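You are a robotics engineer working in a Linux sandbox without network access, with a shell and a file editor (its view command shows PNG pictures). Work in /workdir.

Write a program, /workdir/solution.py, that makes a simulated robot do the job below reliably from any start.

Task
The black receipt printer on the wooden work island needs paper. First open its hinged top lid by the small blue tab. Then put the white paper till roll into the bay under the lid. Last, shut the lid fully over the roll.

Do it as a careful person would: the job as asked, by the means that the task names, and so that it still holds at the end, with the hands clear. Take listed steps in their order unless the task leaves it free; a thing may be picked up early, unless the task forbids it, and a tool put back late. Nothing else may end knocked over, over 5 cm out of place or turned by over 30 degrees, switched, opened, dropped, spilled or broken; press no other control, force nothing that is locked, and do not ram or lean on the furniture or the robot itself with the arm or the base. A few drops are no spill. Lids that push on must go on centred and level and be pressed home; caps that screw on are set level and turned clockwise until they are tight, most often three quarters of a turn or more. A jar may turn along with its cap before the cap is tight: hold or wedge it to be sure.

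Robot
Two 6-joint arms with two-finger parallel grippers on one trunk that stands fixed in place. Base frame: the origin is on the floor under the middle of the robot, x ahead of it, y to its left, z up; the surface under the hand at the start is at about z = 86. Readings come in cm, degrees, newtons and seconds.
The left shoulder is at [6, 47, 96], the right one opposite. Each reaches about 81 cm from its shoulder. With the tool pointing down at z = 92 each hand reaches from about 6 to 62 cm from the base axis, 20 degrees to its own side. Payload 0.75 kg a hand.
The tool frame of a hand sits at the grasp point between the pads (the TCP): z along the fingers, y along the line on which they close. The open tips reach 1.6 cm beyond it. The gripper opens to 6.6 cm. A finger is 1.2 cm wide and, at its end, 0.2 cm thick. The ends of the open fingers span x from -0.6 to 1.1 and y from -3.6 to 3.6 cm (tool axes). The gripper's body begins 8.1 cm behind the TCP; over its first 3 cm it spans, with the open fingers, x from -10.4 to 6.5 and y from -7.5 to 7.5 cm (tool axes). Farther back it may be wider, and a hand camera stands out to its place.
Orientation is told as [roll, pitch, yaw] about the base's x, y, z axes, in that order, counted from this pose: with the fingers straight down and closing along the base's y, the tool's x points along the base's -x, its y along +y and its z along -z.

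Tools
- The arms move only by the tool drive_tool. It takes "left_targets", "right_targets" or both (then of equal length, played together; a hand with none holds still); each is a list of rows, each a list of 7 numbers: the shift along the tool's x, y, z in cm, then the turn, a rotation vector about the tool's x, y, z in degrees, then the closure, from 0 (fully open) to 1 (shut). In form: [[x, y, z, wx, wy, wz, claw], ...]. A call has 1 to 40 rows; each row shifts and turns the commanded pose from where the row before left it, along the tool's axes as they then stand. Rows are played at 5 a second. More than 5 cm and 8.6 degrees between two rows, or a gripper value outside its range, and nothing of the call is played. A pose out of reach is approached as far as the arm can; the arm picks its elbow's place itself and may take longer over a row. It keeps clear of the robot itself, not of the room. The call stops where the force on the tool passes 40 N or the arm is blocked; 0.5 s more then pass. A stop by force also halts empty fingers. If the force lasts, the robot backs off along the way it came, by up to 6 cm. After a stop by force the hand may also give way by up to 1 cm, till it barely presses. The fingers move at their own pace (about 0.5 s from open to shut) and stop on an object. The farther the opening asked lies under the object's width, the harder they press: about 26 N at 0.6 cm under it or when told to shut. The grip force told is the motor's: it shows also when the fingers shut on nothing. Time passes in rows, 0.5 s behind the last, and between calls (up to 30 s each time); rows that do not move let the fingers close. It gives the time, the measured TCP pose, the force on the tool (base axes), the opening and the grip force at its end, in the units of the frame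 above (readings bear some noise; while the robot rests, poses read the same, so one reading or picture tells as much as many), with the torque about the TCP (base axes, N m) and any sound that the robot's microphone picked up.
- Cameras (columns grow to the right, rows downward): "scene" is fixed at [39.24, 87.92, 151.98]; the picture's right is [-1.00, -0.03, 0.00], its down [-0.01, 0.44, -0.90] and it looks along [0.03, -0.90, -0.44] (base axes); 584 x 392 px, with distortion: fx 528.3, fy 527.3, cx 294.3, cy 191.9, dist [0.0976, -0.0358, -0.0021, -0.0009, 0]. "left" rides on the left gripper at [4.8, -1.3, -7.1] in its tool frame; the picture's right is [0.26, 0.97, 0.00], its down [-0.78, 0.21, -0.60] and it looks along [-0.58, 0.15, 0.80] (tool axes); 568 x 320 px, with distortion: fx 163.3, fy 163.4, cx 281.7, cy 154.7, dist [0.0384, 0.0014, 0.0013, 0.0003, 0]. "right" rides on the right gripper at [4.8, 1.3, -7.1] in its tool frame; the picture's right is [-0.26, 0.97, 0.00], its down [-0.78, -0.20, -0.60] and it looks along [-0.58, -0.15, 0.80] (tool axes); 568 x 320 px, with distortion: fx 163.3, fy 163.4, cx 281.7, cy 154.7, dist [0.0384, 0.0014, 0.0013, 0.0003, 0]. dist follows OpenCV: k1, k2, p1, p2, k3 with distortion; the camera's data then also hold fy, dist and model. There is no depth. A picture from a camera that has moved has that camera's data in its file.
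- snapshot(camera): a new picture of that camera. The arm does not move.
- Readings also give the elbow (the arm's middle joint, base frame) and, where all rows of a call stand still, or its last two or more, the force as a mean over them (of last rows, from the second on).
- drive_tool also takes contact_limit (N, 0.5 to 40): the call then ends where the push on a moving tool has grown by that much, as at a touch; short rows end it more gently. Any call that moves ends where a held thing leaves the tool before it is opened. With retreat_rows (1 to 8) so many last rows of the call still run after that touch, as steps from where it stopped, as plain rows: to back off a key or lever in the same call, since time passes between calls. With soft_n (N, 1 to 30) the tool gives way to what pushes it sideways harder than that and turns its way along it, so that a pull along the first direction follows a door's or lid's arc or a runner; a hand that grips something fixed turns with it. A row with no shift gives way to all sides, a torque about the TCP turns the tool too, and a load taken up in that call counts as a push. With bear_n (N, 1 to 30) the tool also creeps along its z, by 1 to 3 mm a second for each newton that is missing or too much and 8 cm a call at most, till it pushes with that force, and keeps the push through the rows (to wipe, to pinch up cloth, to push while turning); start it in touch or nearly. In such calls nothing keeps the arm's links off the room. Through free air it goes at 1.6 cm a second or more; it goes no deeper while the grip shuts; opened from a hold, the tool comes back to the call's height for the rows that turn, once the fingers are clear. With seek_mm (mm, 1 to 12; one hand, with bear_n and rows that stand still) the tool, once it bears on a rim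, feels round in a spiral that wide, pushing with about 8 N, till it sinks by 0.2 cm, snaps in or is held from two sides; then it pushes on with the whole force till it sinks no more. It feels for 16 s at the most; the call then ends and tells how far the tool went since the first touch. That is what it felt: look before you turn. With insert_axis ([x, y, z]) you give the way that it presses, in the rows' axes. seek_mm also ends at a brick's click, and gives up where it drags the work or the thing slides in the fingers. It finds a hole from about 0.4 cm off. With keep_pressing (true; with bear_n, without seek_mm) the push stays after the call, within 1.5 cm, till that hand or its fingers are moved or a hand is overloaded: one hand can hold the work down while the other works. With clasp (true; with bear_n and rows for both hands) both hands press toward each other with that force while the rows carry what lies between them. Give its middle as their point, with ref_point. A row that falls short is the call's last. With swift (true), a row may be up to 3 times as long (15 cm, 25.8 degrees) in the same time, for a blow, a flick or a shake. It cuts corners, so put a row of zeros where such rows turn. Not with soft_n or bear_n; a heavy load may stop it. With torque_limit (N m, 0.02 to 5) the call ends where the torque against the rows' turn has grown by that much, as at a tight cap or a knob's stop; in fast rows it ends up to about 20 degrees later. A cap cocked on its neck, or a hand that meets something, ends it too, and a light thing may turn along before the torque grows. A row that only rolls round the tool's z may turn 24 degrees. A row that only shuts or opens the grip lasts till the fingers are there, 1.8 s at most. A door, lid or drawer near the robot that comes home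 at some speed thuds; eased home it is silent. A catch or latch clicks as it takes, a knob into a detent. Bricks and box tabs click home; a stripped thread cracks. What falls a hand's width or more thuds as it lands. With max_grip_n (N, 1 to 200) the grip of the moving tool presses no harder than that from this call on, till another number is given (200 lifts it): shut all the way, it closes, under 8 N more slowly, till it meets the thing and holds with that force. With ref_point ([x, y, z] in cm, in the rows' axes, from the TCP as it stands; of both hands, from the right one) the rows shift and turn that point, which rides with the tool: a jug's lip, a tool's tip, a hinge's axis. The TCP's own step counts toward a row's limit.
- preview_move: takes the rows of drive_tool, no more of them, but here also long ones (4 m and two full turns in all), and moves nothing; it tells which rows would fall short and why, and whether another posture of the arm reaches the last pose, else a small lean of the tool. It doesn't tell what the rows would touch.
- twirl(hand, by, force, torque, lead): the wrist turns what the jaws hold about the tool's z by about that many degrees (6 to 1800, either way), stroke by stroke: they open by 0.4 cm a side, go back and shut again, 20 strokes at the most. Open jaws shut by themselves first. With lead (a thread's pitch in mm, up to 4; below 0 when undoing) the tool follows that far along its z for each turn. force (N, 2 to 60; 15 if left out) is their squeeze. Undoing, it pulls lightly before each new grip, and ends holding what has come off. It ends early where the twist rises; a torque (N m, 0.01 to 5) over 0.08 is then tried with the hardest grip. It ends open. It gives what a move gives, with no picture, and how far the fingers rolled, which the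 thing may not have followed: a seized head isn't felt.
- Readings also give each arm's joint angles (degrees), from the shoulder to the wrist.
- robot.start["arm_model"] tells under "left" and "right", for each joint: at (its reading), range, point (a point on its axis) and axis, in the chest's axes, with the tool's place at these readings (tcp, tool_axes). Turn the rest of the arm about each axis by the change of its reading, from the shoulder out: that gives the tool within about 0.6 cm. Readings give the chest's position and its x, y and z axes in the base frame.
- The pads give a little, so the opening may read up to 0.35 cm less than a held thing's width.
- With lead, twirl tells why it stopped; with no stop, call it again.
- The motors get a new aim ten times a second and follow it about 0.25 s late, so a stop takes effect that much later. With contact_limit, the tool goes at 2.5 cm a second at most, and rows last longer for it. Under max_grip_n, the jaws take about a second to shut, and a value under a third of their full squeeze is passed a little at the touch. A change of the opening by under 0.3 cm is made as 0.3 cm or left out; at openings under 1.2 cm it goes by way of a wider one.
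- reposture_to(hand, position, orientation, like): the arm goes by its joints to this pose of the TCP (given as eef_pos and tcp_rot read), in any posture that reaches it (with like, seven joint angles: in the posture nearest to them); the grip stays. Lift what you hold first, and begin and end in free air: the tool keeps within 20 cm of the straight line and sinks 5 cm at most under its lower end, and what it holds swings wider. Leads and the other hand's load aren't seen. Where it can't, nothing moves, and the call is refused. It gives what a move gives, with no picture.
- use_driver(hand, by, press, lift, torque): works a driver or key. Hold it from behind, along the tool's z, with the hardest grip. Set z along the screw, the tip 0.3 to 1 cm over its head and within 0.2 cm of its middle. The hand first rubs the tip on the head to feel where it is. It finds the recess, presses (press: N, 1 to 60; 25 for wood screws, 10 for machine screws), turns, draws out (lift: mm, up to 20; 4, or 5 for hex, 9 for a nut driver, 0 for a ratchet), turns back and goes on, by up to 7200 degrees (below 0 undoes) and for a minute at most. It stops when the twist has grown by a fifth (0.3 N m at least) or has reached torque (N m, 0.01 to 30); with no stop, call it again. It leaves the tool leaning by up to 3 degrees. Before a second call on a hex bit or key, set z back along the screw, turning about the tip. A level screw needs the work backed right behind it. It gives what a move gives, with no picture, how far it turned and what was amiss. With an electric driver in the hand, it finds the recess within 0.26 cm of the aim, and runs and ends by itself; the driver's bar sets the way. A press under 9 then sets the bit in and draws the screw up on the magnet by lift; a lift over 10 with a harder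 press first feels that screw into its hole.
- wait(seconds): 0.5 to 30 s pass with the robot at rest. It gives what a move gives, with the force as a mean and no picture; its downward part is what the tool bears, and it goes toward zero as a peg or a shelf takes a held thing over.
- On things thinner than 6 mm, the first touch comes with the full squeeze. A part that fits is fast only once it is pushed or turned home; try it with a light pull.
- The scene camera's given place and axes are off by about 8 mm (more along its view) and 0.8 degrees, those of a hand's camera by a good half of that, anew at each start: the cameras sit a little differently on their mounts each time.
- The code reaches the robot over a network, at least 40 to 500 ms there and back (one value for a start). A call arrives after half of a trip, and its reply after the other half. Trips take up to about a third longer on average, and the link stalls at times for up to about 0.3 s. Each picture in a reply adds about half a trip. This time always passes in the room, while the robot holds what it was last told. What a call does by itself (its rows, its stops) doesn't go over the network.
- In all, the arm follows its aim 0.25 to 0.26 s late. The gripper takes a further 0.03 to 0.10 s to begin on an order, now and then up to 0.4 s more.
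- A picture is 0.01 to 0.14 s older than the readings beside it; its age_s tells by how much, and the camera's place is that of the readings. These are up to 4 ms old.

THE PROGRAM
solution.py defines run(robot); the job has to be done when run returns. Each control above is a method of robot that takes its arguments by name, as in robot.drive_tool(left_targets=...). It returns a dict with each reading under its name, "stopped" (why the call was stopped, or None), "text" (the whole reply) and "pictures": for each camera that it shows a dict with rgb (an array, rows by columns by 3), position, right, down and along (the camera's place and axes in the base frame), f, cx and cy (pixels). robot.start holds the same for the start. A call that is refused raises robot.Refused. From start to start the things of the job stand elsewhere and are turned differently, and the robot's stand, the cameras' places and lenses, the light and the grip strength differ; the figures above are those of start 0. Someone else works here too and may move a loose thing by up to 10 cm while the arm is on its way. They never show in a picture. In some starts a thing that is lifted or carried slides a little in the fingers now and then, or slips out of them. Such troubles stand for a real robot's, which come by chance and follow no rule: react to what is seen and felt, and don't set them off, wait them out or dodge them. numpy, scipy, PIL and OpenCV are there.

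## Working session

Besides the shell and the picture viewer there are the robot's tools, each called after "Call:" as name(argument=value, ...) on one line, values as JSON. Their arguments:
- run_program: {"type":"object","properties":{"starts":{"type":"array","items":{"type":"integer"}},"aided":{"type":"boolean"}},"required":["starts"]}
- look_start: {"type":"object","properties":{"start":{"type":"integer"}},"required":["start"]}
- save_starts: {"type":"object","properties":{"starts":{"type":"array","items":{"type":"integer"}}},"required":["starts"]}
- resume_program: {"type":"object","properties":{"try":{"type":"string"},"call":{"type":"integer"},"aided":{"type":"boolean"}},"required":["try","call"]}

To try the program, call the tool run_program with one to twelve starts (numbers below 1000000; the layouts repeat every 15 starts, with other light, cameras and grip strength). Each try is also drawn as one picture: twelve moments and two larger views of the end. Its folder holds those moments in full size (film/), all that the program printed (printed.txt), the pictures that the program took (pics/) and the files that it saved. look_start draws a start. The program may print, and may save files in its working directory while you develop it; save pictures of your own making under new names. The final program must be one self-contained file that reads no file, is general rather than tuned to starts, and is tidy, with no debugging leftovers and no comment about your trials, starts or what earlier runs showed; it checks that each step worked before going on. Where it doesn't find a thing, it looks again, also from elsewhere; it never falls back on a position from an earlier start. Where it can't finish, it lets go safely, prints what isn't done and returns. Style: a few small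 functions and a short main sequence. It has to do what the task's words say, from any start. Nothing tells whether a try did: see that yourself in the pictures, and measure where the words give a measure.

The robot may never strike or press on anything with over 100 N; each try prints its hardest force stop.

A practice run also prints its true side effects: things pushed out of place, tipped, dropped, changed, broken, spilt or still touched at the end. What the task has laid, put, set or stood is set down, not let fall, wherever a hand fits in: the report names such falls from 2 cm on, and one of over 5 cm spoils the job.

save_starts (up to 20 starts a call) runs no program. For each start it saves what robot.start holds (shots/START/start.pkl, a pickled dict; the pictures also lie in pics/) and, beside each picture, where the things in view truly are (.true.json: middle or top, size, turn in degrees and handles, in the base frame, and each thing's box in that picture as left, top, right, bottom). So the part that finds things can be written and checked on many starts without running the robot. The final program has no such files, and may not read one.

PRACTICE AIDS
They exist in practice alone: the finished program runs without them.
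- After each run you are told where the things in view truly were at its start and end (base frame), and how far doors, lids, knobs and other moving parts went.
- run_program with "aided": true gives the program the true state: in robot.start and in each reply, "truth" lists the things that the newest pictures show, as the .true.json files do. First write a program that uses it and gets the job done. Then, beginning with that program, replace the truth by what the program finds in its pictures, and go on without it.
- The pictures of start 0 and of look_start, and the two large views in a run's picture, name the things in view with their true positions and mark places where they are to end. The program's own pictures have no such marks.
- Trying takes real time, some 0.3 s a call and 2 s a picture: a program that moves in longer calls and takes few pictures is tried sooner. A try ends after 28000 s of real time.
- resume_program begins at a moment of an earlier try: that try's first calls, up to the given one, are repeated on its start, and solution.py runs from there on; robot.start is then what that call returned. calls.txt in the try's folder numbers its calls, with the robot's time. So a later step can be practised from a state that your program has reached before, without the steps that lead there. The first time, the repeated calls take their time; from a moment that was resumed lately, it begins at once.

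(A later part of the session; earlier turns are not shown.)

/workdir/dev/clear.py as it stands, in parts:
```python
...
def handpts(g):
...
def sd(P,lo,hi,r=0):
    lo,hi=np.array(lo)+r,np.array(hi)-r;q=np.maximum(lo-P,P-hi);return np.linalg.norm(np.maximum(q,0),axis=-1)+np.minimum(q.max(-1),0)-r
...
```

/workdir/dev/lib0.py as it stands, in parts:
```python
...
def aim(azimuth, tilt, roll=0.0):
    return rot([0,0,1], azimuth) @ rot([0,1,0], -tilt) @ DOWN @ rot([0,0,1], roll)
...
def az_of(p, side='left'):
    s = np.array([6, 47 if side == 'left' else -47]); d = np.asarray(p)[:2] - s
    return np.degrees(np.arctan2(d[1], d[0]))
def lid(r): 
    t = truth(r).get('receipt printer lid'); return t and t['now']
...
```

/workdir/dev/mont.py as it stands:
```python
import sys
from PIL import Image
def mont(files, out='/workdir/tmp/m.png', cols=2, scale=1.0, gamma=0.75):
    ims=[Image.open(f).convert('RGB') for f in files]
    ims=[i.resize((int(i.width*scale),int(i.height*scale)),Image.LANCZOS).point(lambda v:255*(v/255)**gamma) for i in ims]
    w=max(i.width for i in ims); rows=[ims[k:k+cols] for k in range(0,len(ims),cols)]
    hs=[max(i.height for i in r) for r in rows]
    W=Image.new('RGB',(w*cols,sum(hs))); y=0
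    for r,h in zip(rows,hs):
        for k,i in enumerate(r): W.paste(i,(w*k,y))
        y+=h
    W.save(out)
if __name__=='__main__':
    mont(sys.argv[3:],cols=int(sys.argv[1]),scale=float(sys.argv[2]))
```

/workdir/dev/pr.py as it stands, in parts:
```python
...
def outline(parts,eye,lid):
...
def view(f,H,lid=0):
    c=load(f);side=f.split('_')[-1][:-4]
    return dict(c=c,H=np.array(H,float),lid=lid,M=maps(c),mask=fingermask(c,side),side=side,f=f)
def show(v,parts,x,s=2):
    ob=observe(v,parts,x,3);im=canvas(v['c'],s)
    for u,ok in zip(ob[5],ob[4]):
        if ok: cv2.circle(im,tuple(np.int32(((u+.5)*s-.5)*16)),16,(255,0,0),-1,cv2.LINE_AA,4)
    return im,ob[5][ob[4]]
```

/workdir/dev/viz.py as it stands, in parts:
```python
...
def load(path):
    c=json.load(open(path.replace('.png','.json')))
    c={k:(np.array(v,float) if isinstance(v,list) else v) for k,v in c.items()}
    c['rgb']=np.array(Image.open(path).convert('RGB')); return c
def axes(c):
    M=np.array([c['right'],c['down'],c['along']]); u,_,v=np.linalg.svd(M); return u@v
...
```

View /workdir/start0/pics/000_scene.png

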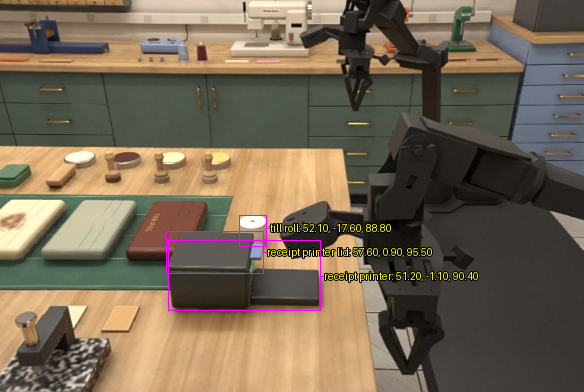

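```bash
cd /workdir; cat > dev/lay.py <<'E'
import json,pickle,numpy as np
for s in range(20):
    T={t['name']:t for t in json.load(open(f'/workdir/shots/{s}/pics/000_scene.true.json'))['things']}
    d=pickle.load(open(f'/workdir/shots/{s}/start.pkl','rb'))
    print(s,T['receipt printer lid']['pivot'],T['receipt printer lid']['axis'],T['till roll']['centre'],d['chest position'],d['left_eef_pos'],d['left_tcp_rot'],d['right_eef_pos'],d['right_tcp_rot'],np.round(d['pictures']['scene']['position']))
print({k:(v if k!='rgb' else v.shape) for k,v in d['pictures']['left'].items()})
print(d['arm_model']['left'])
E
python3 dev/lay.py
cat > dev/hh.py <<'E'
from lib0 import *
from clear import handpts, sd
from scipy.spatial import cKDTree
def cloud(g):
    P=[handpts(g)]
    for z in np.arange(-8,-21,-1.5):
        P.append([(3.5*np.cos(a),3.5*np.sin(a),z) for a in np.arange(0,6.28,.6)])
    for z in (-8.1,-9.5,-11):
        P.append([(x,y,z) for x in np.arange(-10.4,6.6,1.4) for y in(-3,0,3)])
    return np.vstack(P)
Lc,Rc=cloud(3.3),cloud(0)
for H in ([65.4,.9,95.4],[65.4,15.9,95.4],[70.4,5.9,95.4]):
  H=np.array(H)
  for sw in (0,-10):
    S=[]
    for a in (-5,5,15,25,40,60):
        tip=H+[-15.9*np.cos(np.radians(a)),-.3,15.9*np.sin(np.radians(a))]
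        for rl in (90,-90):
            R=aim(az_of(tip)+sw,85,rl)
            if R[1,0]<0: break
        off=np.array([.33,-3.3*np.sign(R[2,1]),1.6]); S.append((Lc-off)@R.T+tip)
    tree=cKDTree(np.vstack(S))
    for tilt in (25,32,40):
      out=[]
      for roll in (0,45,90,-45,-90,135,-135):
        tip=H+[-25,-3,-7.3]; R=aim(az_of(tip,'right'),tilt,roll); P=(Rc-[.33,0,1.6])@R.T+tip
        body=P[Rc[:,2]<-6]
        out.append(f"{roll}: {tree.query(P)[0].min():.1f} z{body[:,2].min():.1f} pr{min(sd(P-H,[-17.2,-6.5,-9],[0,6.5,.8]).min(),sd(P-H,[-14,-10.5,-9],[-4,-6,-3.5]).min()):.1f}")
      print(H[:2],sw,rl,off,tilt,round(np.linalg.norm(tip-21.6*R[:,2]-[6,-47,96]),1),' | '.join(out))
E
cd dev; python3 hh.py
```

```text
0 [65.4, 0.9, 95.4] [0.0, 1.0, 0.0] [52.1, -17.6, 88.8] [0.0, -0.01, 96.01] [30.03, 46.96, 115.84] [0.1, 0.3, 0.1] [30.31, -18.45, 120.94] [-0.3, 0.3, 0.0] [ 39.  88. 152.]
1 [65.4, 5.9, 95.4] [0.0, 1.0, 0.0] [46.8, -20.0, 88.8] [-0.0, 0.0, 95.96] [30.04, 47.04, 115.79] [0.0, 0.5, -0.1] [30.08, -47.0, 115.83] [-0.1, 0.4, 0.1] [149.  16. 181.]
2 [65.4, 5.9, 95.4] [0.0, 1.0, 0.0] [51.4, -23.6, 88.8] [-0.0, -0.01, 95.99] [30.05, 46.98, 115.8] [0.1, 0.4, 0.1] [30.09, -47.04, 115.81] [-0.1, 0.4, 0.1] [ -9.  60. 159.]
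3 [65.4, 5.9, 95.4] [0.0, 1.0, 0.0] [39.3, -12.2, 88.8] [-0.0, -0.02, 96.02] [30.01, 47.02, 115.81] [0.0, 0.4, 0.2] [30.03, -47.05, 115.86] [-0.1, 0.3, -0.2] [-14. -59. 158.]
4 [65.4, 5.9, 95.4] [0.0, 1.0, 0.0] [53.4, -22.7, 88.8] [0.01, -0.0, 96.0] [30.06, 47.04, 115.8] [0.0, 0.4, 0.0] [30.04, -47.0, 115.8] [0.0, 0.4, 0.0] [ 97.  41. 176.]
5 [70.4, 5.9, 95.4] [0.0, 1.0, 0.0] [47.8, -19.8, 88.8] [0.01, 0.01, 95.99] [30.03, 46.99, 115.83] [0.1, 0.4, 0.1] [30.06, -47.02, 115.83] [-0.1, 0.4, -0.1] [-27.  78. 185.]
6 [65.4, 10.9, 95.4] [0.0, 1.0, 0.0] [42.9, -11.6, 88.8] [-0.01, -0.01, 96.0] [30.03, 47.05, 115.79] [0.0, 0.4, -0.1] [30.07, -47.06, 115.85] [-0.2, 0.3, -0.1] [-28.  70. 192.]
7 [65.4, 10.9, 95.4] [0.0, 1.0, 0.0] [51.0, -11.9, 88.8] [-0.0, -0.01, 96.02] [30.04, 47.04, 115.82] [0.1, 0.4, -0.1] [30.03, -46.99, 115.86] [0.0, 0.3, -0.1] [ 95.  71. 205.]
8 [65.4, 5.9, 95.4] [0.0, 1.0, 0.0] [38.8, -22.9, 88.8] [0.0, -0.01, 95.98] [30.01, 47.04, 115.83] [-0.1, 0.4, 0.0] [30.04, -47.03, 115.79] [-0.1, 0.5, 0.2] [ 64. -76. 155.]
9 [65.4, 5.9, 95.4] [0.0, 1.0, 0.0] [43.8, -22.6, 88.8] [-0.01, 0.0, 96.0] [30.02, 47.06, 115.8] [0.0, 0.4, 0.0] [30.03, -47.06, 115.78] [-0.1, 0.4, 0.1] [ 43. -78. 161.]
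10 [65.4, 15.9, 95.4] [0.0, 1.0, 0.0] [49.4, -16.6, 88.8] [-0.0, -0.01, 96.0] [30.05, 47.02, 115.77] [-0.1, 0.5, 0.1] [30.05, -47.01, 115.79] [-0.1, 0.4, -0.1] [149.  31. 178.]
11 [65.4, 5.9, 95.4] [0.0, 1.0, 0.0] [45.1, -17.1, 88.8] [0.01, 0.02, 96.01] [30.03, 47.03, 115.81] [0.1, 0.4, 0.2] [30.02, -47.03, 115.84] [-0.1, 0.3, 0.0] [151. -20. 173.]
12 [70.4, 10.9, 95.4] [0.0, 1.0, 0.0] [53.5, -22.0, 88.8] [0.02, 0.01, 96.0] [30.04, 47.03, 115.8] [-0.1, 0.3, 0.0] [30.05, -47.0, 115.84] [-0.1, 0.3, -0.1] [ 55. -77. 166.]
13 [65.4, 5.9, 95.4] [0.0, 1.0, 0.0] [38.1, -11.4, 88.8] [0.01, -0.0, 95.99] [30.02, 46.94, 115.82] [0.0, 0.3, 0.1] [30.05, -47.07, 115.81] [-0.1, 0.4, 0.0] [ 50. -78. 159.]
14 [65.4, 5.9, 95.4] [0.0, 1.0, 0.0] [37.8, -17.6, 88.8] [-0.0, 0.01, 96.0] [30.04, 46.98, 115.82] [0.0, 0.4, 0.1] [30.06, -47.03, 115.81] [-0.1, 0.3, 0.1] [ 84.  50. 174.]
15 [65.4, 0.9, 95.4] [0.0, 1.0, 0.0] [52.1, -17.6, 88.8] [0.01, -0.01, 96.0] [30.02, 46.97, 115.83] [0.1, 0.4, 0.1] [30.04, -46.99, 115.83] [0.1, 0.4, -0.2] [ 79. -71. 161.]
16 [65.4, 5.9, 95.4] [0.0, 1.0, 0.0] [46.8, -20.0, 88.8] [-0.02, 0.01, 96.01] [30.03, 47.03, 115.77] [0.0, 0.5, -0.1] [30.07, -47.01, 115.85] [-0.1, 0.4, 0.1] [ 74. -73. 159.]
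17 [65.4, 5.9, 95.4] [0.0, 1.0, 0.0] [51.4, -23.6, 88.8] [0.0, -0.01, 95.99] [30.03, 46.97, 115.79] [0.1, 0.4, 0.1] [30.08, -47.05, 115.82] [-0.1, 0.4, 0.1] [ 66. 103. 184.]
18 [65.4, 5.9, 95.4] [0.0, 1.0, 0.0] [39.3, -12.2, 88.8] [0.01, 0.0, 95.99] [30.02, 47.01, 115.83] [0.0, 0.4, 0.2] [30.02, -47.05, 115.86] [-0.1, 0.3, -0.2] [-26. -75. 190.]
19 [65.4, 5.9, 95.4] [0.0, 1.0, 0.0] [53.4, -22.7, 88.8] [0.02, 0.02, 95.98] [30.05, 47.05, 115.82] [0.0, 0.4, 0.0] [30.04, -46.98, 115.81] [0.1, 0.4, 0.0] [ -2.  53. 173.]
{'position': array([ 25.27,  45.85, 122.94]), 'right': array([-0.2564,  0.9666,  0.0026]), 'down': array([0.7794, 0.2052, 0.5919]), 'along': array([ 0.5716,  0.1538, -0.806 ]), 'f': 163.3, 'cx': 281.7, 'cy': 154.7, 'fy': 163.4, 'dist': array([0.0384, 0.0014, 0.0013, 0.0003, 0.    ]), 'model': 'radial', 'age_s': 0.024, 'rgb': (320, 568, 3)}
{'at': [-0.12, -19.24, 0.0, 90.76, 0.01, 108.91, -0.19], 'range': [[-175.0, 175.0], [-104.0, 70.0], [0.0, 0.0], [2.0, 178.0], [-175.0, 175.0], [-105.0, 126.0], [-175.0, 175.0]], 'point': [[6.0, 47.0, -4.8], [6.0, 47.0, 0.0], [6.0, 47.0, 0.0], [1.74, 46.99, 30.29], [20.71, 47.03, 36.63], [30.19, 47.05, 39.8], [30.11, 47.05, 29.32]], 'axis': [[0.0, 0.0, -1.0], [-0.0021, 1.0, 0.0], [0.0, 0.0, 0.0], [-0.0021, 1.0, 0.0], [-0.9484, -0.002, -0.317], [-0.0021, 1.0, -0.0002], [0.0075, 0.0003, 1.0]], 'slides': [False, False, False, False, False, False, False], 'tcp': [30.05, 47.05, 19.82], 'tool_axes': [[-1.0, 0.0005, 0.0067], [0.0005, 1.0, -0.0003], [-0.0067, -0.0003, -1.0]]}
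[65.4  0.9] 0 -90 [0.33 3.3  1.6 ] 25 48.9 0: 0.3 z93.1 pr3.8 | 45: 0.7 z93.1 pr3.3 | 90: 0.8 z93.7 pr3.9 | -45: 0.3 z93.1 pr3.8 | -90: 0.9 z93.7 pr4.1 | 135: 1.8 z92.8 pr4.0 | -135: 1.2 z92.8 pr4.3
[65.4  0.9] 0 -90 [0.33 3.3  1.6 ] 32 46.3 0: 0.2 z92.0 pr4.8 | 45: 2.0 z92.0 pr4.1 | 90: 2.2 z92.4 pr4.9 | -45: 0.5 z92.0 pr4.8 | -90: 2.2 z92.4 pr5.0 | 135: 3.0 z91.2 pr4.9 | -135: 2.5 z91.2 pr5.1
[65.4  0.9] 0 -90 [0.33 3.3  1.6 ] 40 43.5 0: 1.6 z90.7 pr5.9 | 45: 3.7 z90.7 pr4.9 | 90: 3.9 z90.7 pr6.0 | -45: 2.3 z90.7 pr5.9 | -90: 3.8 z90.7 pr5.9 | 135: 4.3 z89.3 pr6.1 | -135: 4.1 z89.3 pr6.0
[65.4  0.9] -10 -90 [0.33 3.3  1.6 ] 25 48.9 0: 0.7 z93.1 pr3.8 | 45: 2.2 z93.1 pr3.3 | 90: 2.4 z93.7 pr3.9 | -45: 0.4 z93.1 pr3.8 | -90: 2.3 z93.7 pr4.1 | 135: 3.5 z92.8 pr4.0 | -135: 2.6 z92.8 pr4.3
[65.4  0.9] -10 -90 [0.33 3.3  1.6 ] 32 46.3 0: 1.7 z92.0 pr4.8 | 45: 3.6 z92.0 pr4.1 | 90: 3.8 z92.4 pr4.9 | -45: 1.9 z92.0 pr4.8 | -90: 3.7 z92.4 pr5.0 | 135: 4.7 z91.2 pr4.9 | -135: 4.0 z91.2 pr5.1
[65.4  0.9] -10 -90 [0.33 3.3  1.6 ] 40 43.5 0: 3.1 z90.7 pr5.9 | 45: 5.3 z90.7 pr4.9 | 90: 5.5 z90.7 pr6.0 | -45: 3.8 z90.7 pr5.9 | -90: 5.4 z90.7 pr5.9 | 135: 6.0 z89.3 pr6.1 | -135: 5.6 z89.3 pr6.0
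[65.4 15.9] 0 -90 [0.33 3.3  1.6 ] 25 61.1 0: 0.3 z93.1 pr3.0 | 45: 0.8 z93.1 pr2.7 | 90: 1.0 z93.7 pr3.0 | -45: 0.3 z93.1 pr3.1 | -90: 0.9 z93.7 pr3.5 | 135: 0.5 z92.8 pr3.1 | -135: 0.9 z92.8 pr3.6
[65.4 15.9] 0 -90 [0.33 3.3  1.6 ] 32 58.6 0: 0.4 z92.0 pr3.8 | 45: 0.7 z92.0 pr3.3 | 90: 1.0 z92.4 pr3.9 | -45: 0.2 z92.0 pr3.9 | -90: 0.8 z92.4 pr4.2 | 135: 1.6 z91.2 pr4.0 | -135: 1.1 z91.2 pr4.3
[65.4 15.9] 0 -90 [0.33 3.3  1.6 ] 40 55.9 0: 0.7 z90.7 pr4.9 | 45: 2.2 z90.7 pr4.2 | 90: 2.4 z90.7 pr5.0 | -45: 1.0 z90.7 pr4.9 | -90: 2.3 z90.7 pr5.1 | 135: 2.8 z89.3 pr5.1 | -135: 2.6 z89.3 pr5.2
[65.4 15.9] -10 -90 [0.33 3.3  1.6 ] 25 61.1 0: 0.7 z93.1 pr3.0 | 45: 1.0 z93.1 pr2.7 | 90: 1.0 z93.7 pr3.0 | -45: 0.5 z93.1 pr3.1 | -90: 1.4 z93.7 pr3.5 | 135: 1.9 z92.8 pr3.1 | -135: 1.6 z92.8 pr3.6
[65.4 15.9] -10 -90 [0.33 3.3  1.6 ] 32 58.6 0: 0.8 z92.0 pr3.8 | 45: 2.3 z92.0 pr3.3 | 90: 2.4 z92.4 pr3.9 | -45: 0.9 z92.0 pr3.9 | -90: 2.5 z92.4 pr4.2 | 135: 3.1 z91.2 pr4.0 | -135: 2.7 z91.2 pr4.3
[65.4 15.9] -10 -90 [0.33 3.3  1.6 ] 40 55.9 0: 1.9 z90.7 pr4.9 | 45: 4.0 z90.7 pr4.2 | 90: 4.1 z90.7 pr5.0 | -45: 2.8 z90.7 pr4.9 | -90: 4.1 z90.7 pr5.1 | 135: 4.5 z89.3 pr5.1 | -135: 4.3 z89.3 pr5.2
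[70.4  5.9] 0 -90 [0.33 3.3  1.6 ] 25 55.7 0: 0.4 z93.1 pr3.9 | 45: 0.8 z93.1 pr3.4 | 90: 0.6 z93.7 pr4.0 | -45: 0.3 z93.1 pr3.9 | -90: 0.9 z93.7 pr4.2 | 135: 0.7 z92.8 pr4.1 | -135: 0.9 z92.8 pr4.3
[70.4  5.9] 0 -90 [0.33 3.3  1.6 ] 32 53.2 0: 0.4 z92.0 pr4.9 | 45: 1.2 z92.0 pr4.2 | 90: 1.3 z92.4 pr5.0 | -45: 0.4 z92.0 pr4.9 | -90: 1.2 z92.4 pr5.0 | 135: 1.9 z91.2 pr5.1 | -135: 1.5 z91.2 pr5.2
[70.4  5.9] 0 -90 [0.33 3.3  1.6 ] 40 50.4 0: 1.1 z90.7 pr6.0 | 45: 2.6 z90.7 pr4.9 | 90: 2.8 z90.7 pr6.2 | -45: 1.1 z90.7 pr6.0 | -90: 2.6 z90.7 pr6.0 | 135: 3.3 z89.3 pr6.2 | -135: 2.9 z89.3 pr6.1
[70.4  5.9] -10 -90 [0.33 3.3  1.6 ] 25 55.7 0: 0.3 z93.1 pr3.9 | 45: 1.1 z93.1 pr3.4 | 90: 1.3 z93.7 pr4.0 | -45: 0.4 z93.1 pr3.9 | -90: 1.3 z93.7 pr4.2 | 135: 2.4 z92.8 pr4.1 | -135: 1.6 z92.8 pr4.3
[70.4  5.9] -10 -90 [0.33 3.3  1.6 ] 32 53.2 0: 0.7 z92.0 pr4.9 | 45: 2.5 z92.0 pr4.2 | 90: 2.7 z92.4 pr5.0 | -45: 1.0 z92.0 pr4.9 | -90: 2.7 z92.4 pr5.0 | 135: 3.5 z91.2 pr5.1 | -135: 2.9 z91.2 pr5.2
[70.4  5.9] -10 -90 [0.33 3.3  1.6 ] 40 50.4 0: 2.1 z90.7 pr6.0 | 45: 4.2 z90.7 pr4.9 | 90: 4.4 z90.7 pr6.2 | -45: 2.7 z90.7 pr6.0 | -90: 4.4 z90.7 pr6.0 | 135: 4.9 z89.3 pr6.2 | -135: 4.6 z89.3 pr6.1
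```

```bash
cd /workdir; mkdir -p src; cat > src/a_base.py <<'E'
"""Load the receipt printer: lift its lid by the blue tab, put the till roll in, press the lid shut.

Lengths are in cm and angles in degrees. Places on the printer are given in its own frame: the
origin is the middle of the lid's hinge, x points from the tab to the hinge and z is up.
"""
from dataclasses import dataclass, replace
from itertools import product

import cv2
import numpy as np
from scipy.ndimage import map_coordinates
from scipy.spatial.transform import Rotation

X, Y, Z = np.eye(3)
DOWN = np.diag([-1.0, 1.0, -1.0])

# The arms: link lengths, the farthest useful wrist, the fingers' ends in the tool frame.
UPPER_ARM, FOREARM, HAND, REACH = 30.58, 30.0, 20.0, 59.7
FINGERTIP = np.array([0.33, 0.0, 1.6])
HALF_GAP = 3.3

# The printer as rounded boxes (low corner, high corner, edge radius), and the roll.
PARTS = {
    "body": ((-15.1, -6.5, -9.15), (-0.1, 6.5, -0.5), 0.75),
    "tray": ((-28.65, -5.0, -9.1), (-14.5, 5.0, -7.1), 0.3),
    "keypad": ((-14.05, -10.5, -9.1), (-4.05, -6.0, -4.1), 0.3),
    "lid": ((-15.1, -6.5, -0.35), (-0.1, 6.5, 0.75), 0.3),
    "tab": ((-17.2, -2.55, -0.1), (-15.1, 2.55, 0.7), 0.2),
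}
TAB = np.array([-16.15, 0.0, 0.4])
BAY_FLOOR = np.array([-7.6, 0.0, -7.9])
HINGE_HEIGHT, TABLE_HEIGHT = 9.4, 86.0
ROLL_RADIUS, ROLL_LENGTH = 3.1, 5.7

DARK, BLUE, WHITE = range(3)
GOOD_FIT = 0.6


class Failed(Exception):
    """A step that could not be done."""


def unit(vector):
    return np.asarray(vector) / np.linalg.norm(vector, axis=-1, keepdims=True)


def turn(vector):
    return Rotation.from_rotvec(np.radians(vector)).as_matrix()


def turn_vector(axes):
    return np.degrees(Rotation.from_matrix(axes).as_rotvec())


def bearing(vector):
    return np.degrees(np.arctan2(vector[1], vector[0]))


@dataclass
class Thing:
    """A rigid pose, with the lid's angle for the printer and how well a picture bore it out."""
    place: np.ndarray
    axes: np.ndarray
    lid: float = 0.0
    score: float = 0.0

    def at(self, local):
        return self.place + np.asarray(local) @ self.axes.T

    def local(self, point):
        return (point - self.place) @ self.axes

    def on_lid(self, local, angle):
        return self.at(turn(angle * Y) @ local)

    def moved(self, step, pivot):
        spin = turn(step[3:6])
        place = pivot + spin @ (self.place - pivot) + step[:3]
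        return Thing(place, spin @ self.axes, self.lid + step[6])

    def levelled(self):
        return replace(self, axes=turn(bearing(self.axes[:, 0]) * Z))


E
cat > src/b_view.py <<'E'
# ---------------------------------------------------------------- seeing

class View:
    """A picture, split into tones that rise outward across the edge of a dark, blue or white thing."""

    def __init__(self, picture):
        self.place = np.array(picture["position"], float)
        self.axes = Rotation.from_matrix([picture["right"], picture["down"], picture["along"]]).as_matrix()
        self.lens = np.array([[picture["f"], 0, picture["cx"]],
                              [0, picture.get("fy", picture["f"]), picture["cy"]], [0, 0, 1]])
        self.distortion = np.array(picture.get("dist", np.zeros(5)), float)
        self.rgb = cv2.GaussianBlur(picture["rgb"].astype(np.float32), (0, 0), 0.7)
        red, blue = self.rgb[..., 0], self.rgb[..., 2]
        high, low = self.rgb.max(2), self.rgb.min(2)
        self.tones = np.array([2 * high - low, np.clip(700 * (red - blue) / (red + blue + 30), -100, 0),
                               high - 2 * low])
        self.hidden = np.ones(red.shape, np.uint8)
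        self.hidden[3:-3, 3:-3] = 0

    def pixels(self, points):
        seen = (np.reshape(points, (-1, 3)) - self.place) @ self.axes.T
        seen[:, 2] = np.maximum(seen[:, 2], 0.3 * np.hypot(seen[:, 0], seen[:, 1]))
        return cv2.projectPoints(seen, np.zeros(3), np.zeros(3), self.lens, self.distortion)[0][:, 0]

    def ray(self, pixel):
        flat = cv2.undistortPoints(np.array([[pixel]], float), self.lens, self.distortion)[0, 0]
        return unit(np.append(flat, 1.0)) @ self.axes

    def at_height(self, pixel, height):
        ray = self.ray(pixel)
        return self.place + ray * (height - self.place[2]) / min(ray[2], -0.02)

    def hide(self, points):
        cv2.fillConvexPoly(self.hidden, cv2.convexHull(np.int32(self.pixels(points))), 1)

    def shows(self, pixels):
        return map_coordinates(self.hidden, pixels.T[::-1], order=0, cval=1) == 0

    def blobs(self, tone, below):
        """The middles of the largest patches where this tone is that low."""
        patches = np.uint8((self.tones[tone] < below) & (self.hidden == 0))
        _, _, stats, middles = cv2.connectedComponentsWithStats(patches)
        areas = stats[:, cv2.CC_STAT_AREA]
        return [middles[i] for i in np.argsort(-areas) if i > 0 and areas[i] >= 6][:40]

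    def edges(self, tones, pixels, normals, reach):
        """How far along each normal the tone rises most steeply, and by how much it rises."""
        offsets = np.arange(-reach - 1, reach + 1.01, 0.25)
        spots = pixels[:, None] + normals[:, None] * offsets[:, None]
        layers = np.broadcast_to(tones[:, None], spots.shape[:2])
        profile = map_coordinates(self.tones, [layers, spots[..., 1], spots[..., 0]], order=1, mode="nearest")
        rise, offsets = profile[:, 8:] - profile[:, :-8], offsets[4:-4]
        best = (np.minimum(rise, 200) * (1 - 0.4 * (offsets / reach) ** 2)).argmax(1)
        return offsets[best], rise[np.arange(len(best)), best]


# An outline is an array of rows: point, outward direction, direction along the edge, tone, on the lid.

def line_outline(start, end, outward, tone, gap=1.0, hinged=False):
    count = max(2, int(np.linalg.norm(np.subtract(end, start)) / gap))
    points = np.linspace(start, end, 2 * count + 1)[1::2]
    rest = np.r_[outward, unit(np.subtract(end, start)), tone, hinged]
    return np.c_[points, np.tile(rest, (count, 1))]


def turned_outline(rows, axes):
    return np.c_[(rows[:, :9].reshape(-1, 3) @ axes.T).reshape(-1, 9), rows[:, 9:]]


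def box_outline(box, eye, **style):
    low, high, radius = box
    ends = np.array([np.add(low, radius), np.subtract(high, radius)])
    lines = []
    for along, corner, side in product(range(3), product((0, 1), repeat=2), (-1, 1)):
        across = [(along + 1) % 3, (along + 2) % 3]
        edge, outward = ends.copy(), np.zeros(3)
        edge[:, across] = ends[corner, across]
        u, v = (eye - edge[0])[across]
        angle = np.arctan2(v, u) + side * np.arccos(min(1.0, radius / np.hypot(u, v)))
        outward[across] = np.cos(angle), np.sin(angle)
        if np.all(outward[across] * np.subtract(corner, 0.5) >= 0):
            lines.append(line_outline(*(edge + radius * outward), outward, **style))
    return np.vstack(lines) if lines else np.zeros((0, 11))


def box_depth(box, eye, points):
    """Where the ray to each point enters the box: 1 at the point itself, infinite if it misses."""
    rays = points - eye + 1e-9
    first, second = (np.add(box[0], 0.1) - eye) / rays, (np.subtract(box[1], 0.1) - eye) / rays
    enter, leave = np.minimum(first, second).max(1), np.maximum(first, second).min(1)
    return np.where((enter < leave) & (leave > 0), enter, np.inf)


def printer_outline(eye, lid):
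    """The black parts' edges against the room, and the edges of the tab."""
    frames = {name: turn(lid * Y * (name in ("lid", "tab"))) for name in PARTS}
    outlines = []
    for name, box in PARTS.items():
        style = dict(tone=BLUE, gap=0.5) if name == "tab" else dict(tone=DARK)
        rows = box_outline(box, eye @ frames[name], hinged=name in ("lid", "tab"), **style)
        rows = turned_outline(rows, frames[name])
        for other in PARTS.keys() - {name}:
            for beyond in (0.0, 0.5):
                points = rows[:, :3] + beyond * rows[:, 3:6]
                depth = box_depth(PARTS[other], eye @ frames[other], points @ frames[other])
                rows = rows[depth > (1.0 if name == "tab" else 1e6)]
        outlines.append(rows)
    return np.vstack(outlines)


def roll_outline(eye, lid):
    """The two sides of a cylinder about z, and the rims of its ends as far as they show."""
    half, facing = ROLL_LENGTH / 2, np.arctan2(eye[1], eye[0])
    flank = np.arccos(min(1.0, ROLL_RADIUS / np.hypot(eye[0], eye[1])))
    rows = []
    for side in (-1, 1):
        out = np.array([np.cos(facing + side * flank), np.sin(facing + side * flank), 0.0])
        rows.append(line_outline(ROLL_RADIUS * out - half * Z, ROLL_RADIUS * out + half * Z, out, WHITE, 0.4))
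        face_shows = side * eye[2] > half
        for angle in np.linspace(-np.pi, np.pi, 36, endpoint=False):
            out = np.array([np.cos(facing + angle), np.sin(facing + angle), 0.0])
            if face_shows or abs(angle) < flank:
                outward = out if face_shows else side * Z
                rows.append(np.r_[ROLL_RADIUS * out + side * half * Z, outward, np.cross(Z, out), WHITE, 0])
    return np.vstack(rows)


def finger_outline(eye, lid):
    """The edges of the two open fingers that the hand's camera sees, in the tool frame."""
    edges = [((-0.29, 3.34, 1.2), (-1.9, 3.75, -3.4), (-1, -0.3, 0), 0.35),
             ((0.1, 3.3, 1.6), (0.56, 3.3, 1.6), (0, -1, 0.3), 0.08),
             ((0.92, 3.7, 1.1), (1.55, 4.94, -1.9), (1, 0, 1), 0.24)]
    return np.vstack([line_outline(*(np.array(edge[:3]) * [1, side, 1]), DARK, edge[3])
                      for edge in edges for side in (-1, 1)])


def match(view, outline, thing, pivot, reach):
    """For the outline's points in view: the miss to the nearest edge, its strength, the miss's slopes."""
    rows = turned_outline(outline(thing.local(view.place), thing.lid), thing.axes)
    rows[:, :3] += thing.place
    if len(rows):
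        rows = rows[view.shows(view.pixels(rows[:, :3]))]
    if len(rows) < 20:
        return np.zeros(0), np.zeros(0), np.zeros((0, 7))
    points = rows[:, :3]
    pixels = view.pixels(points)

    def drift(direction):
        return (view.pixels(points + 0.01 * direction) - pixels) / 0.01

    normals = unit(drift(rows[:, 6:9]) + 1e-9)[:, ::-1] * [-1, 1]
    normals *= np.sign((normals * drift(rows[:, 3:6])).sum(1))[:, None]
    slide = np.array([(normals * drift(axis)).sum(1) for axis in (X, Y, Z)]).T
    swing = np.radians(np.cross(points - pivot, slide))
    hinge = np.radians(np.cross(points - thing.place, slide)) @ thing.axes[:, 1] * rows[:, 10]
    return *view.edges(rows[:, 9], pixels, normals, reach), np.c_[slide, swing, hinge]


def fit(view, outline, guess, spread, pivot=None, reaches=(14, 10, 7, 5, 3, 3)):
    """Move a thing till its outline lies on the picture's edges.

    spread tells how unsure the guess is in x, y, z, about x, y, z through the pivot, and in the
    lid's angle. The result's score is the share of the outline that found an edge.
    """
    pivot = guess.place if pivot is None else pivot
    stiffness, step = 1 / np.maximum(spread, 1e-3) ** 2, np.zeros(7)
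    for reach in reaches:
        miss, strength, slopes = match(view, outline, guess.moved(step, pivot), pivot + step[:3], reach)
        change = np.zeros(7)
        for width in (reach, reach / 2, reach / 4, reach / 5, reach / 5):
            weights = (strength > 15) / (1 + ((miss - slopes @ change) / width) ** 2) / 4
            change = np.linalg.solve(slopes.T * weights @ slopes + np.diag(stiffness),
                                     slopes.T * weights @ miss - stiffness * step)
        step += change
    thing = guess.moved(step, pivot)
    miss, strength, _ = match(view, outline, thing, pivot, 3)
    thing.score = np.sum((abs(miss) < 1.5) & (strength > 15)) / (len(miss) + 8)
    return thing


def best_of(things, enough=1.0):
    """The best fit, or None if none is good; the search ends at the first that is good enough."""
    best = None
    for thing in things:
        if thing.score > (best.score if best else GOOD_FIT):
            best = thing
            if best.score >= enough:
                break
    return best


def printer_guesses(view, lid):
    """Upright printers on the table with their tab on a blue patch of the picture."""
    tab = turn(lid * Y) @ TAB
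    places = [view.at_height(pixel, TABLE_HEIGHT + HINGE_HEIGHT + tab[2]) for pixel in view.blobs(BLUE, -45)]
    for yaw, place in product((0, 20, -20, 40, -40, 60, -60), places):
        if 15 < place[0] < 85 and abs(place[1]) < 70:
            yield Thing(place - turn(yaw * Z) @ tab, turn(yaw * Z), lid)


def aligned_guesses(view, printer, pivot):
    """The printer as expected, then as a skewed hand would see it with its tab on a blue patch."""
    yield printer
    expected = unit(printer.on_lid(TAB, printer.lid) - view.place)
    for pixel in view.blobs(BLUE, -45)[:6]:
        spin = np.degrees(np.cross(expected, view.ray(pixel)))
        if np.linalg.norm(spin) < 20 and expected @ view.ray(pixel) > 0:
            yield printer.moved(np.r_[0, 0, 0, spin, 0], pivot)


E
cat > dev/t_scene.py <<'E'
import sys,time,json,pickle; sys.path.insert(0,'/workdir/dev')
exec(open('/workdir/src/a_base.py').read()+open('/workdir/src/b_view.py').read())
np.set_printoptions(precision=2, suppress=True, linewidth=160)
for s in range(20):
    T={t['name']:t for t in json.load(open(f'/workdir/shots/{s}/pics/000_scene.true.json'))['things']}
    d=pickle.load(open(f'/workdir/shots/{s}/start.pkl','rb'))
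    t=time.time(); v=View(d['pictures']['scene'])
    G=list(printer_guesses(v,0)); F=[fit(v,printer_outline,g,[3,3,1,1,1,15,0]) for g in G]
    b=best_of(F); H=np.array(T['receipt printer lid']['pivot'])
    wrong=[f.score for f in F if np.linalg.norm(f.place-H)>3]
    print(s,len(G),b and (b.place-H,turn_vector(b.axes),round(b.score,2)),'first',round(F[0].score,2) if F else None,'wrong',round(max(wrong,default=0),2),round(time.time()-t,1))
E
python3 dev/t_scene.py
```

```text
0 7 (array([ 0.29, -0.71, -0.03]), array([0.11, 0.07, 0.36]), np.float64(0.85)) first 0.85 wrong 0.31 0.3
1 7 (array([-0.31, -1.84, -0.38]), array([-0.54, -0.34, -0.32]), np.float64(0.92)) first 0.92 wrong 0.19 0.3
2 70 (array([-0.63,  0.56,  0.13]), array([ 0.11, -0.08,  0.04]), np.float64(0.85)) first 0.84 wrong 0.35 2.7
3 28 (array([1.15, 1.07, 0.05]), array([-0.19, -0.39,  0.83]), np.float64(0.81)) first 0.26 wrong 0.27 1.1
4 7 (array([-0.38,  1.41, -0.56]), array([ 0.13, -0.55, -1.4 ]), np.float64(0.88)) first 0.87 wrong 0.14 0.3
5 70 (array([-0.11,  0.1 ,  0.28]), array([ 0.12, -0.1 ,  0.53]), np.float64(0.71)) first 0.71 wrong 0.38 2.7
6 7 (array([ 1.08, -0.03, -0.23]), array([ 0.15, -0.35, -0.07]), np.float64(0.83)) first 0.83 wrong 0.3 0.3
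7 77 (array([ 0.97, -1.59, -0.19]), array([-0.29, -0.58,  1.06]), np.float64(0.84)) first 0.11 wrong 0.3 2.7
8 7 (array([-0.98, -0.29,  0.12]), array([-0.24,  0.1 ,  0.22]), np.float64(0.88)) first 0.88 wrong 0.22 0.3
9 112 (array([-0.67,  0.73, -1.58]), array([-0.13,  0.37, -0.29]), np.float64(0.88)) first 0.88 wrong 0.52 4.0
10 7 (array([-0.17, -0.4 , -1.93]), array([ 0.21, -1.06, -1.02]), np.float64(0.9)) first 0.86 wrong 0.22 0.3
11 7 (array([-1.5 , -1.4 , -0.85]), array([ 0.02, -0.36,  0.1 ]), np.float64(0.81)) first 0.81 wrong 0.36 0.3
12 7 (array([-0.36,  0.02, -1.14]), array([-0.27,  0.2 ,  0.63]), np.float64(0.89)) first 0.88 wrong 0.5 0.3
13 119 (array([-2.79,  0.92, -0.79]), array([0.01, 0.35, 1.06]), np.float64(0.91)) first 0.16 wrong 0.91 4.3
14 7 (array([ 0.75,  0.6 , -0.3 ]), array([-0.1 , -0.67, -1.13]), np.float64(0.81)) first 0.81 wrong 0.14 0.3
15 28 (array([ 0.76,  0.69, -1.13]), array([-0.41, -0.73,  0.11]), np.float64(0.83)) first 0.22 wrong 0.32 1.0
16 28 (array([-0.28,  0.85, -2.35]), array([-0.45,  0.  , -0.12]), np.float64(0.83)) first 0.82 wrong 0.22 1.0
17 77 (array([ 0.97, -0.84, -0.54]), array([ 0.13, -0.51, -0.48]), np.float64(0.79)) first 0.78 wrong 0.35 3.0
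18 84 (array([-0.32,  0.48, -0.56]), array([-0.19, -0.18,  0.36]), np.float64(0.93)) first 0.93 wrong 0.37 3.1
19 0 None first None wrong 0 0.0
```

```bash
cd /workdir; python3 dev/mont.py 2 1.3 shots/19/pics/000_scene.png shots/5/pics/000_scene.png
```

```text
(no output)
```

View /workdir/tmp/m.png

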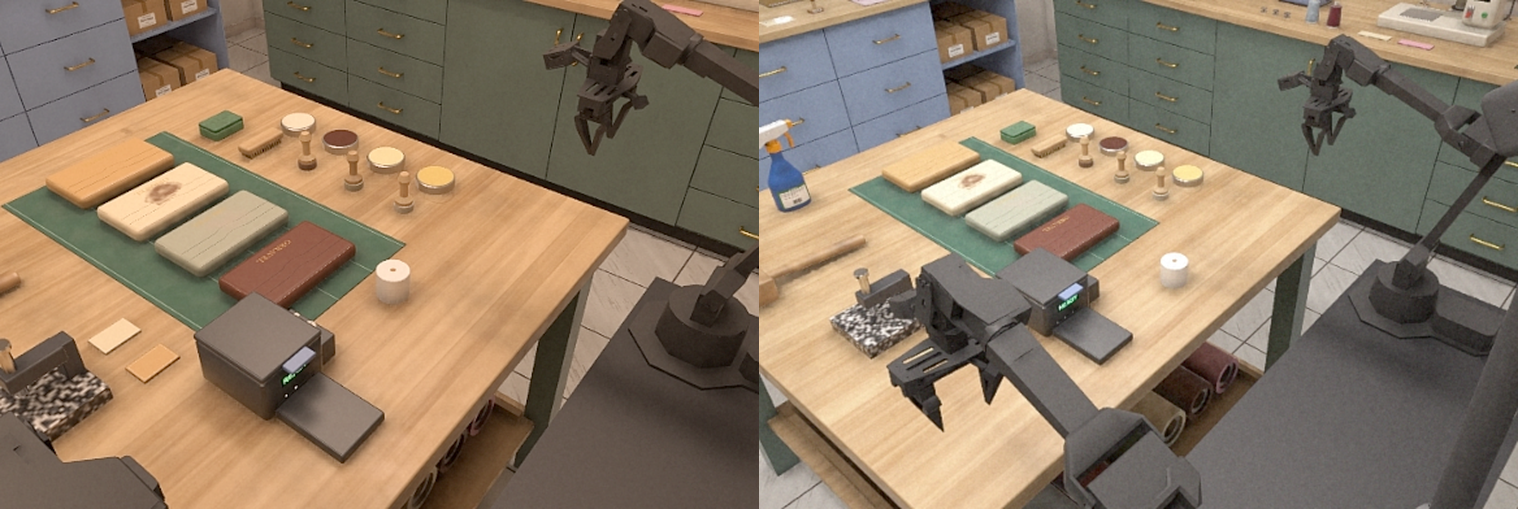

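```bash
cd /workdir; cat > dev/t_col.py <<'E'
import sys,time,json,pickle; sys.path.insert(0,'/workdir/dev')
exec(open('/workdir/src/a_base.py').read()+open('/workdir/src/b_view.py').read())
import viz
np.set_printoptions(precision=0, suppress=True, linewidth=200)
parts,G=pickle.load(open('/workdir/tmp/fit.pkl','rb'))
seen=set()
bl=lambda c:700*(c[0]-c[2])/(c[0]+c[2]+30)
for g in G:
    key=(g['f'].split('pics')[0],g['side'])
    if g['q']<.7 or key in seen or '006' in g['f'] or '007' in g['f']: continue
    c=viz.load(g['f']); v=View(c); P=Thing(g['H']+g['x'][:3],turn(g['x'][3:6]))
    px=v.pixels([P.at([-16.2,0,.7]),P.at([-8,0,.75]),P.at([-22,0,-7.1])])
    if not v.shows(px).all(): continue
    seen.add(key)
    col=[v.rgb[int(round(y)),int(round(x))] for x,y in px]
    I=v.rgb.reshape(-1,3); hi,lo=I.max(1),I.min(1)
    m=(hi>20)&(hi<90)&((hi-lo)<.35*hi); gr=np.median(I[m],0)
    print(g['f'][9:],'tab',col[0],round(bl(col[0])),'lid',col[1],round(bl(col[1])),'tray',round(bl(col[2])),'grey',gr,round(bl(gr)),m.mean().round(2))
E
python3 dev/t_col.py
```

```text
shots/0/pics/000_scene.png tab [151. 167. 207.] -102 lid [97. 93. 88.] 30 tray 30 grey [61. 59. 55.] 30 0.45
shots/1/pics/000_scene.png tab [131. 147. 182.] -105 lid [73. 70. 66.] 30 tray 34 grey [49. 45. 41.] 48 0.22
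shots/2/pics/000_scene.png tab [147. 159. 197.] -94 lid [101.  97.  95.] 20 tray 20 grey [67. 68. 64.] 12 0.44
shots/3/pics/000_scene.png tab [125. 151. 203.] -152 lid [78. 81. 85.] -27 tray -23 grey [59. 67. 64.] -23 0.42
shots/4/pics/000_scene.png tab [148. 167. 203.] -101 lid [102.  97.  91.] 35 tray 34 grey [54. 51. 47.] 37 0.39
shots/5/pics/000_scene.png tab [172. 186. 231.] -95 lid [114. 108. 107.] 22 tray 18 grey [71. 71. 66.] 19 0.41
shots/6/pics/000_scene.png tab [147. 163. 192.] -85 lid [104. 102.  94.] 31 tray 32 grey [64. 65. 57.] 30 0.42
shots/7/pics/000_scene.png tab [139. 156. 195.] -108 lid [112. 109. 106.] 18 tray 13 grey [49. 48. 46.] 20 0.35
shots/8/pics/000_scene.png tab [157. 167. 211.] -95 lid [95. 85. 81.] 45 tray 44 grey [61. 54. 50.] 52 0.44
shots/9/pics/000_scene.png tab [117. 136. 173.] -121 lid [70. 68. 64.] 26 tray 23 grey [50. 51. 45.] 27 0.52
shots/10/pics/000_scene.png tab [137. 148. 181.] -88 lid [76. 70. 64.] 52 tray 52 grey [48. 43. 39.] 58 0.22
shots/11/pics/000_scene.png tab [124. 137. 167.] -94 lid [71. 66. 61.] 41 tray 38 grey [44. 40. 36.] 52 0.26
shots/12/pics/000_scene.png tab [147. 162. 197.] -92 lid [87. 82. 75.] 46 tray 46 grey [57. 54. 47.] 50 0.48
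shots/13/pics/000_scene.png tab [135. 149. 196.] -118 lid [78. 72. 71.] 28 tray 23 grey [56. 54. 50.] 32 0.5
shots/14/pics/000_scene.png tab [136. 152. 185.] -98 lid [107. 105.  97.] 29 tray 28 grey [48. 46. 43.] 32 0.44
shots/15/pics/000_scene.png tab [127. 151. 192.] -129 lid [75. 76. 73.] 10 tray 9 grey [47. 47. 44.] 19 0.52
shots/16/pics/000_scene.png tab [126. 144. 182.] -117 lid [74. 71. 67.] 28 tray 24 grey [48. 45. 42.] 34 0.49
shots/17/pics/000_scene.png tab [121. 136. 170.] -108 lid [80. 76. 74.] 21 tray 15 grey [48. 48. 44.] 25 0.47
shots/18/pics/000_scene.png tab [119. 132. 163.] -100 lid [75. 73. 70.] 21 tray 17 grey [51. 56. 48.] 15 0.49
runs/008_start1/pics/017_left.png tab [37. 30. 23.] 109 lid [82. 76. 69.] 51 tray 45 grey [44. 39. 33.] 72 0.19
runs/008_start1/pics/055_right.png tab [160. 168. 201.] -74 lid [91. 82. 75.] 56 tray 53 grey [65. 66. 55.] 48 0.24
runs/008_start5/pics/005_left.png tab [163. 175. 215.] -89 lid [96. 90. 88.] 27 tray 30 grey [46. 41. 37.] 57 0.26
runs/008_start5/pics/049_right.png tab [166. 183. 222.] -94 lid [103.  98.  94.] 28 tray 24 grey [35. 31. 26.] 68 0.31
runs/008_start10/pics/005_left.png tab [140. 143. 167.] -57 lid [88. 80. 73.] 53 tray 53 grey [65. 67. 55.] 48 0.12
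runs/008_start10/pics/048_right.png tab [158. 171. 205.] -83 lid [101.  93.  86.] 46 tray 47 grey [60. 58. 50.] 50 0.17
runs/008_start15/pics/029_left.png tab [21. 16. 12.] 99 lid [22. 18. 13.] 95 tray 39 grey [53. 49. 46.] 40 0.26
runs/008_start15/pics/049_right.png tab [143. 168. 210.] -123 lid [34. 30. 24.] 85 tray 9 grey [42. 40. 34.] 54 0.26
runs/002_start13/pics/005_left.png tab [157. 172. 214.] -101 lid [88. 85. 86.] 8 tray 7 grey [36. 32. 28.] 64 0.23
```

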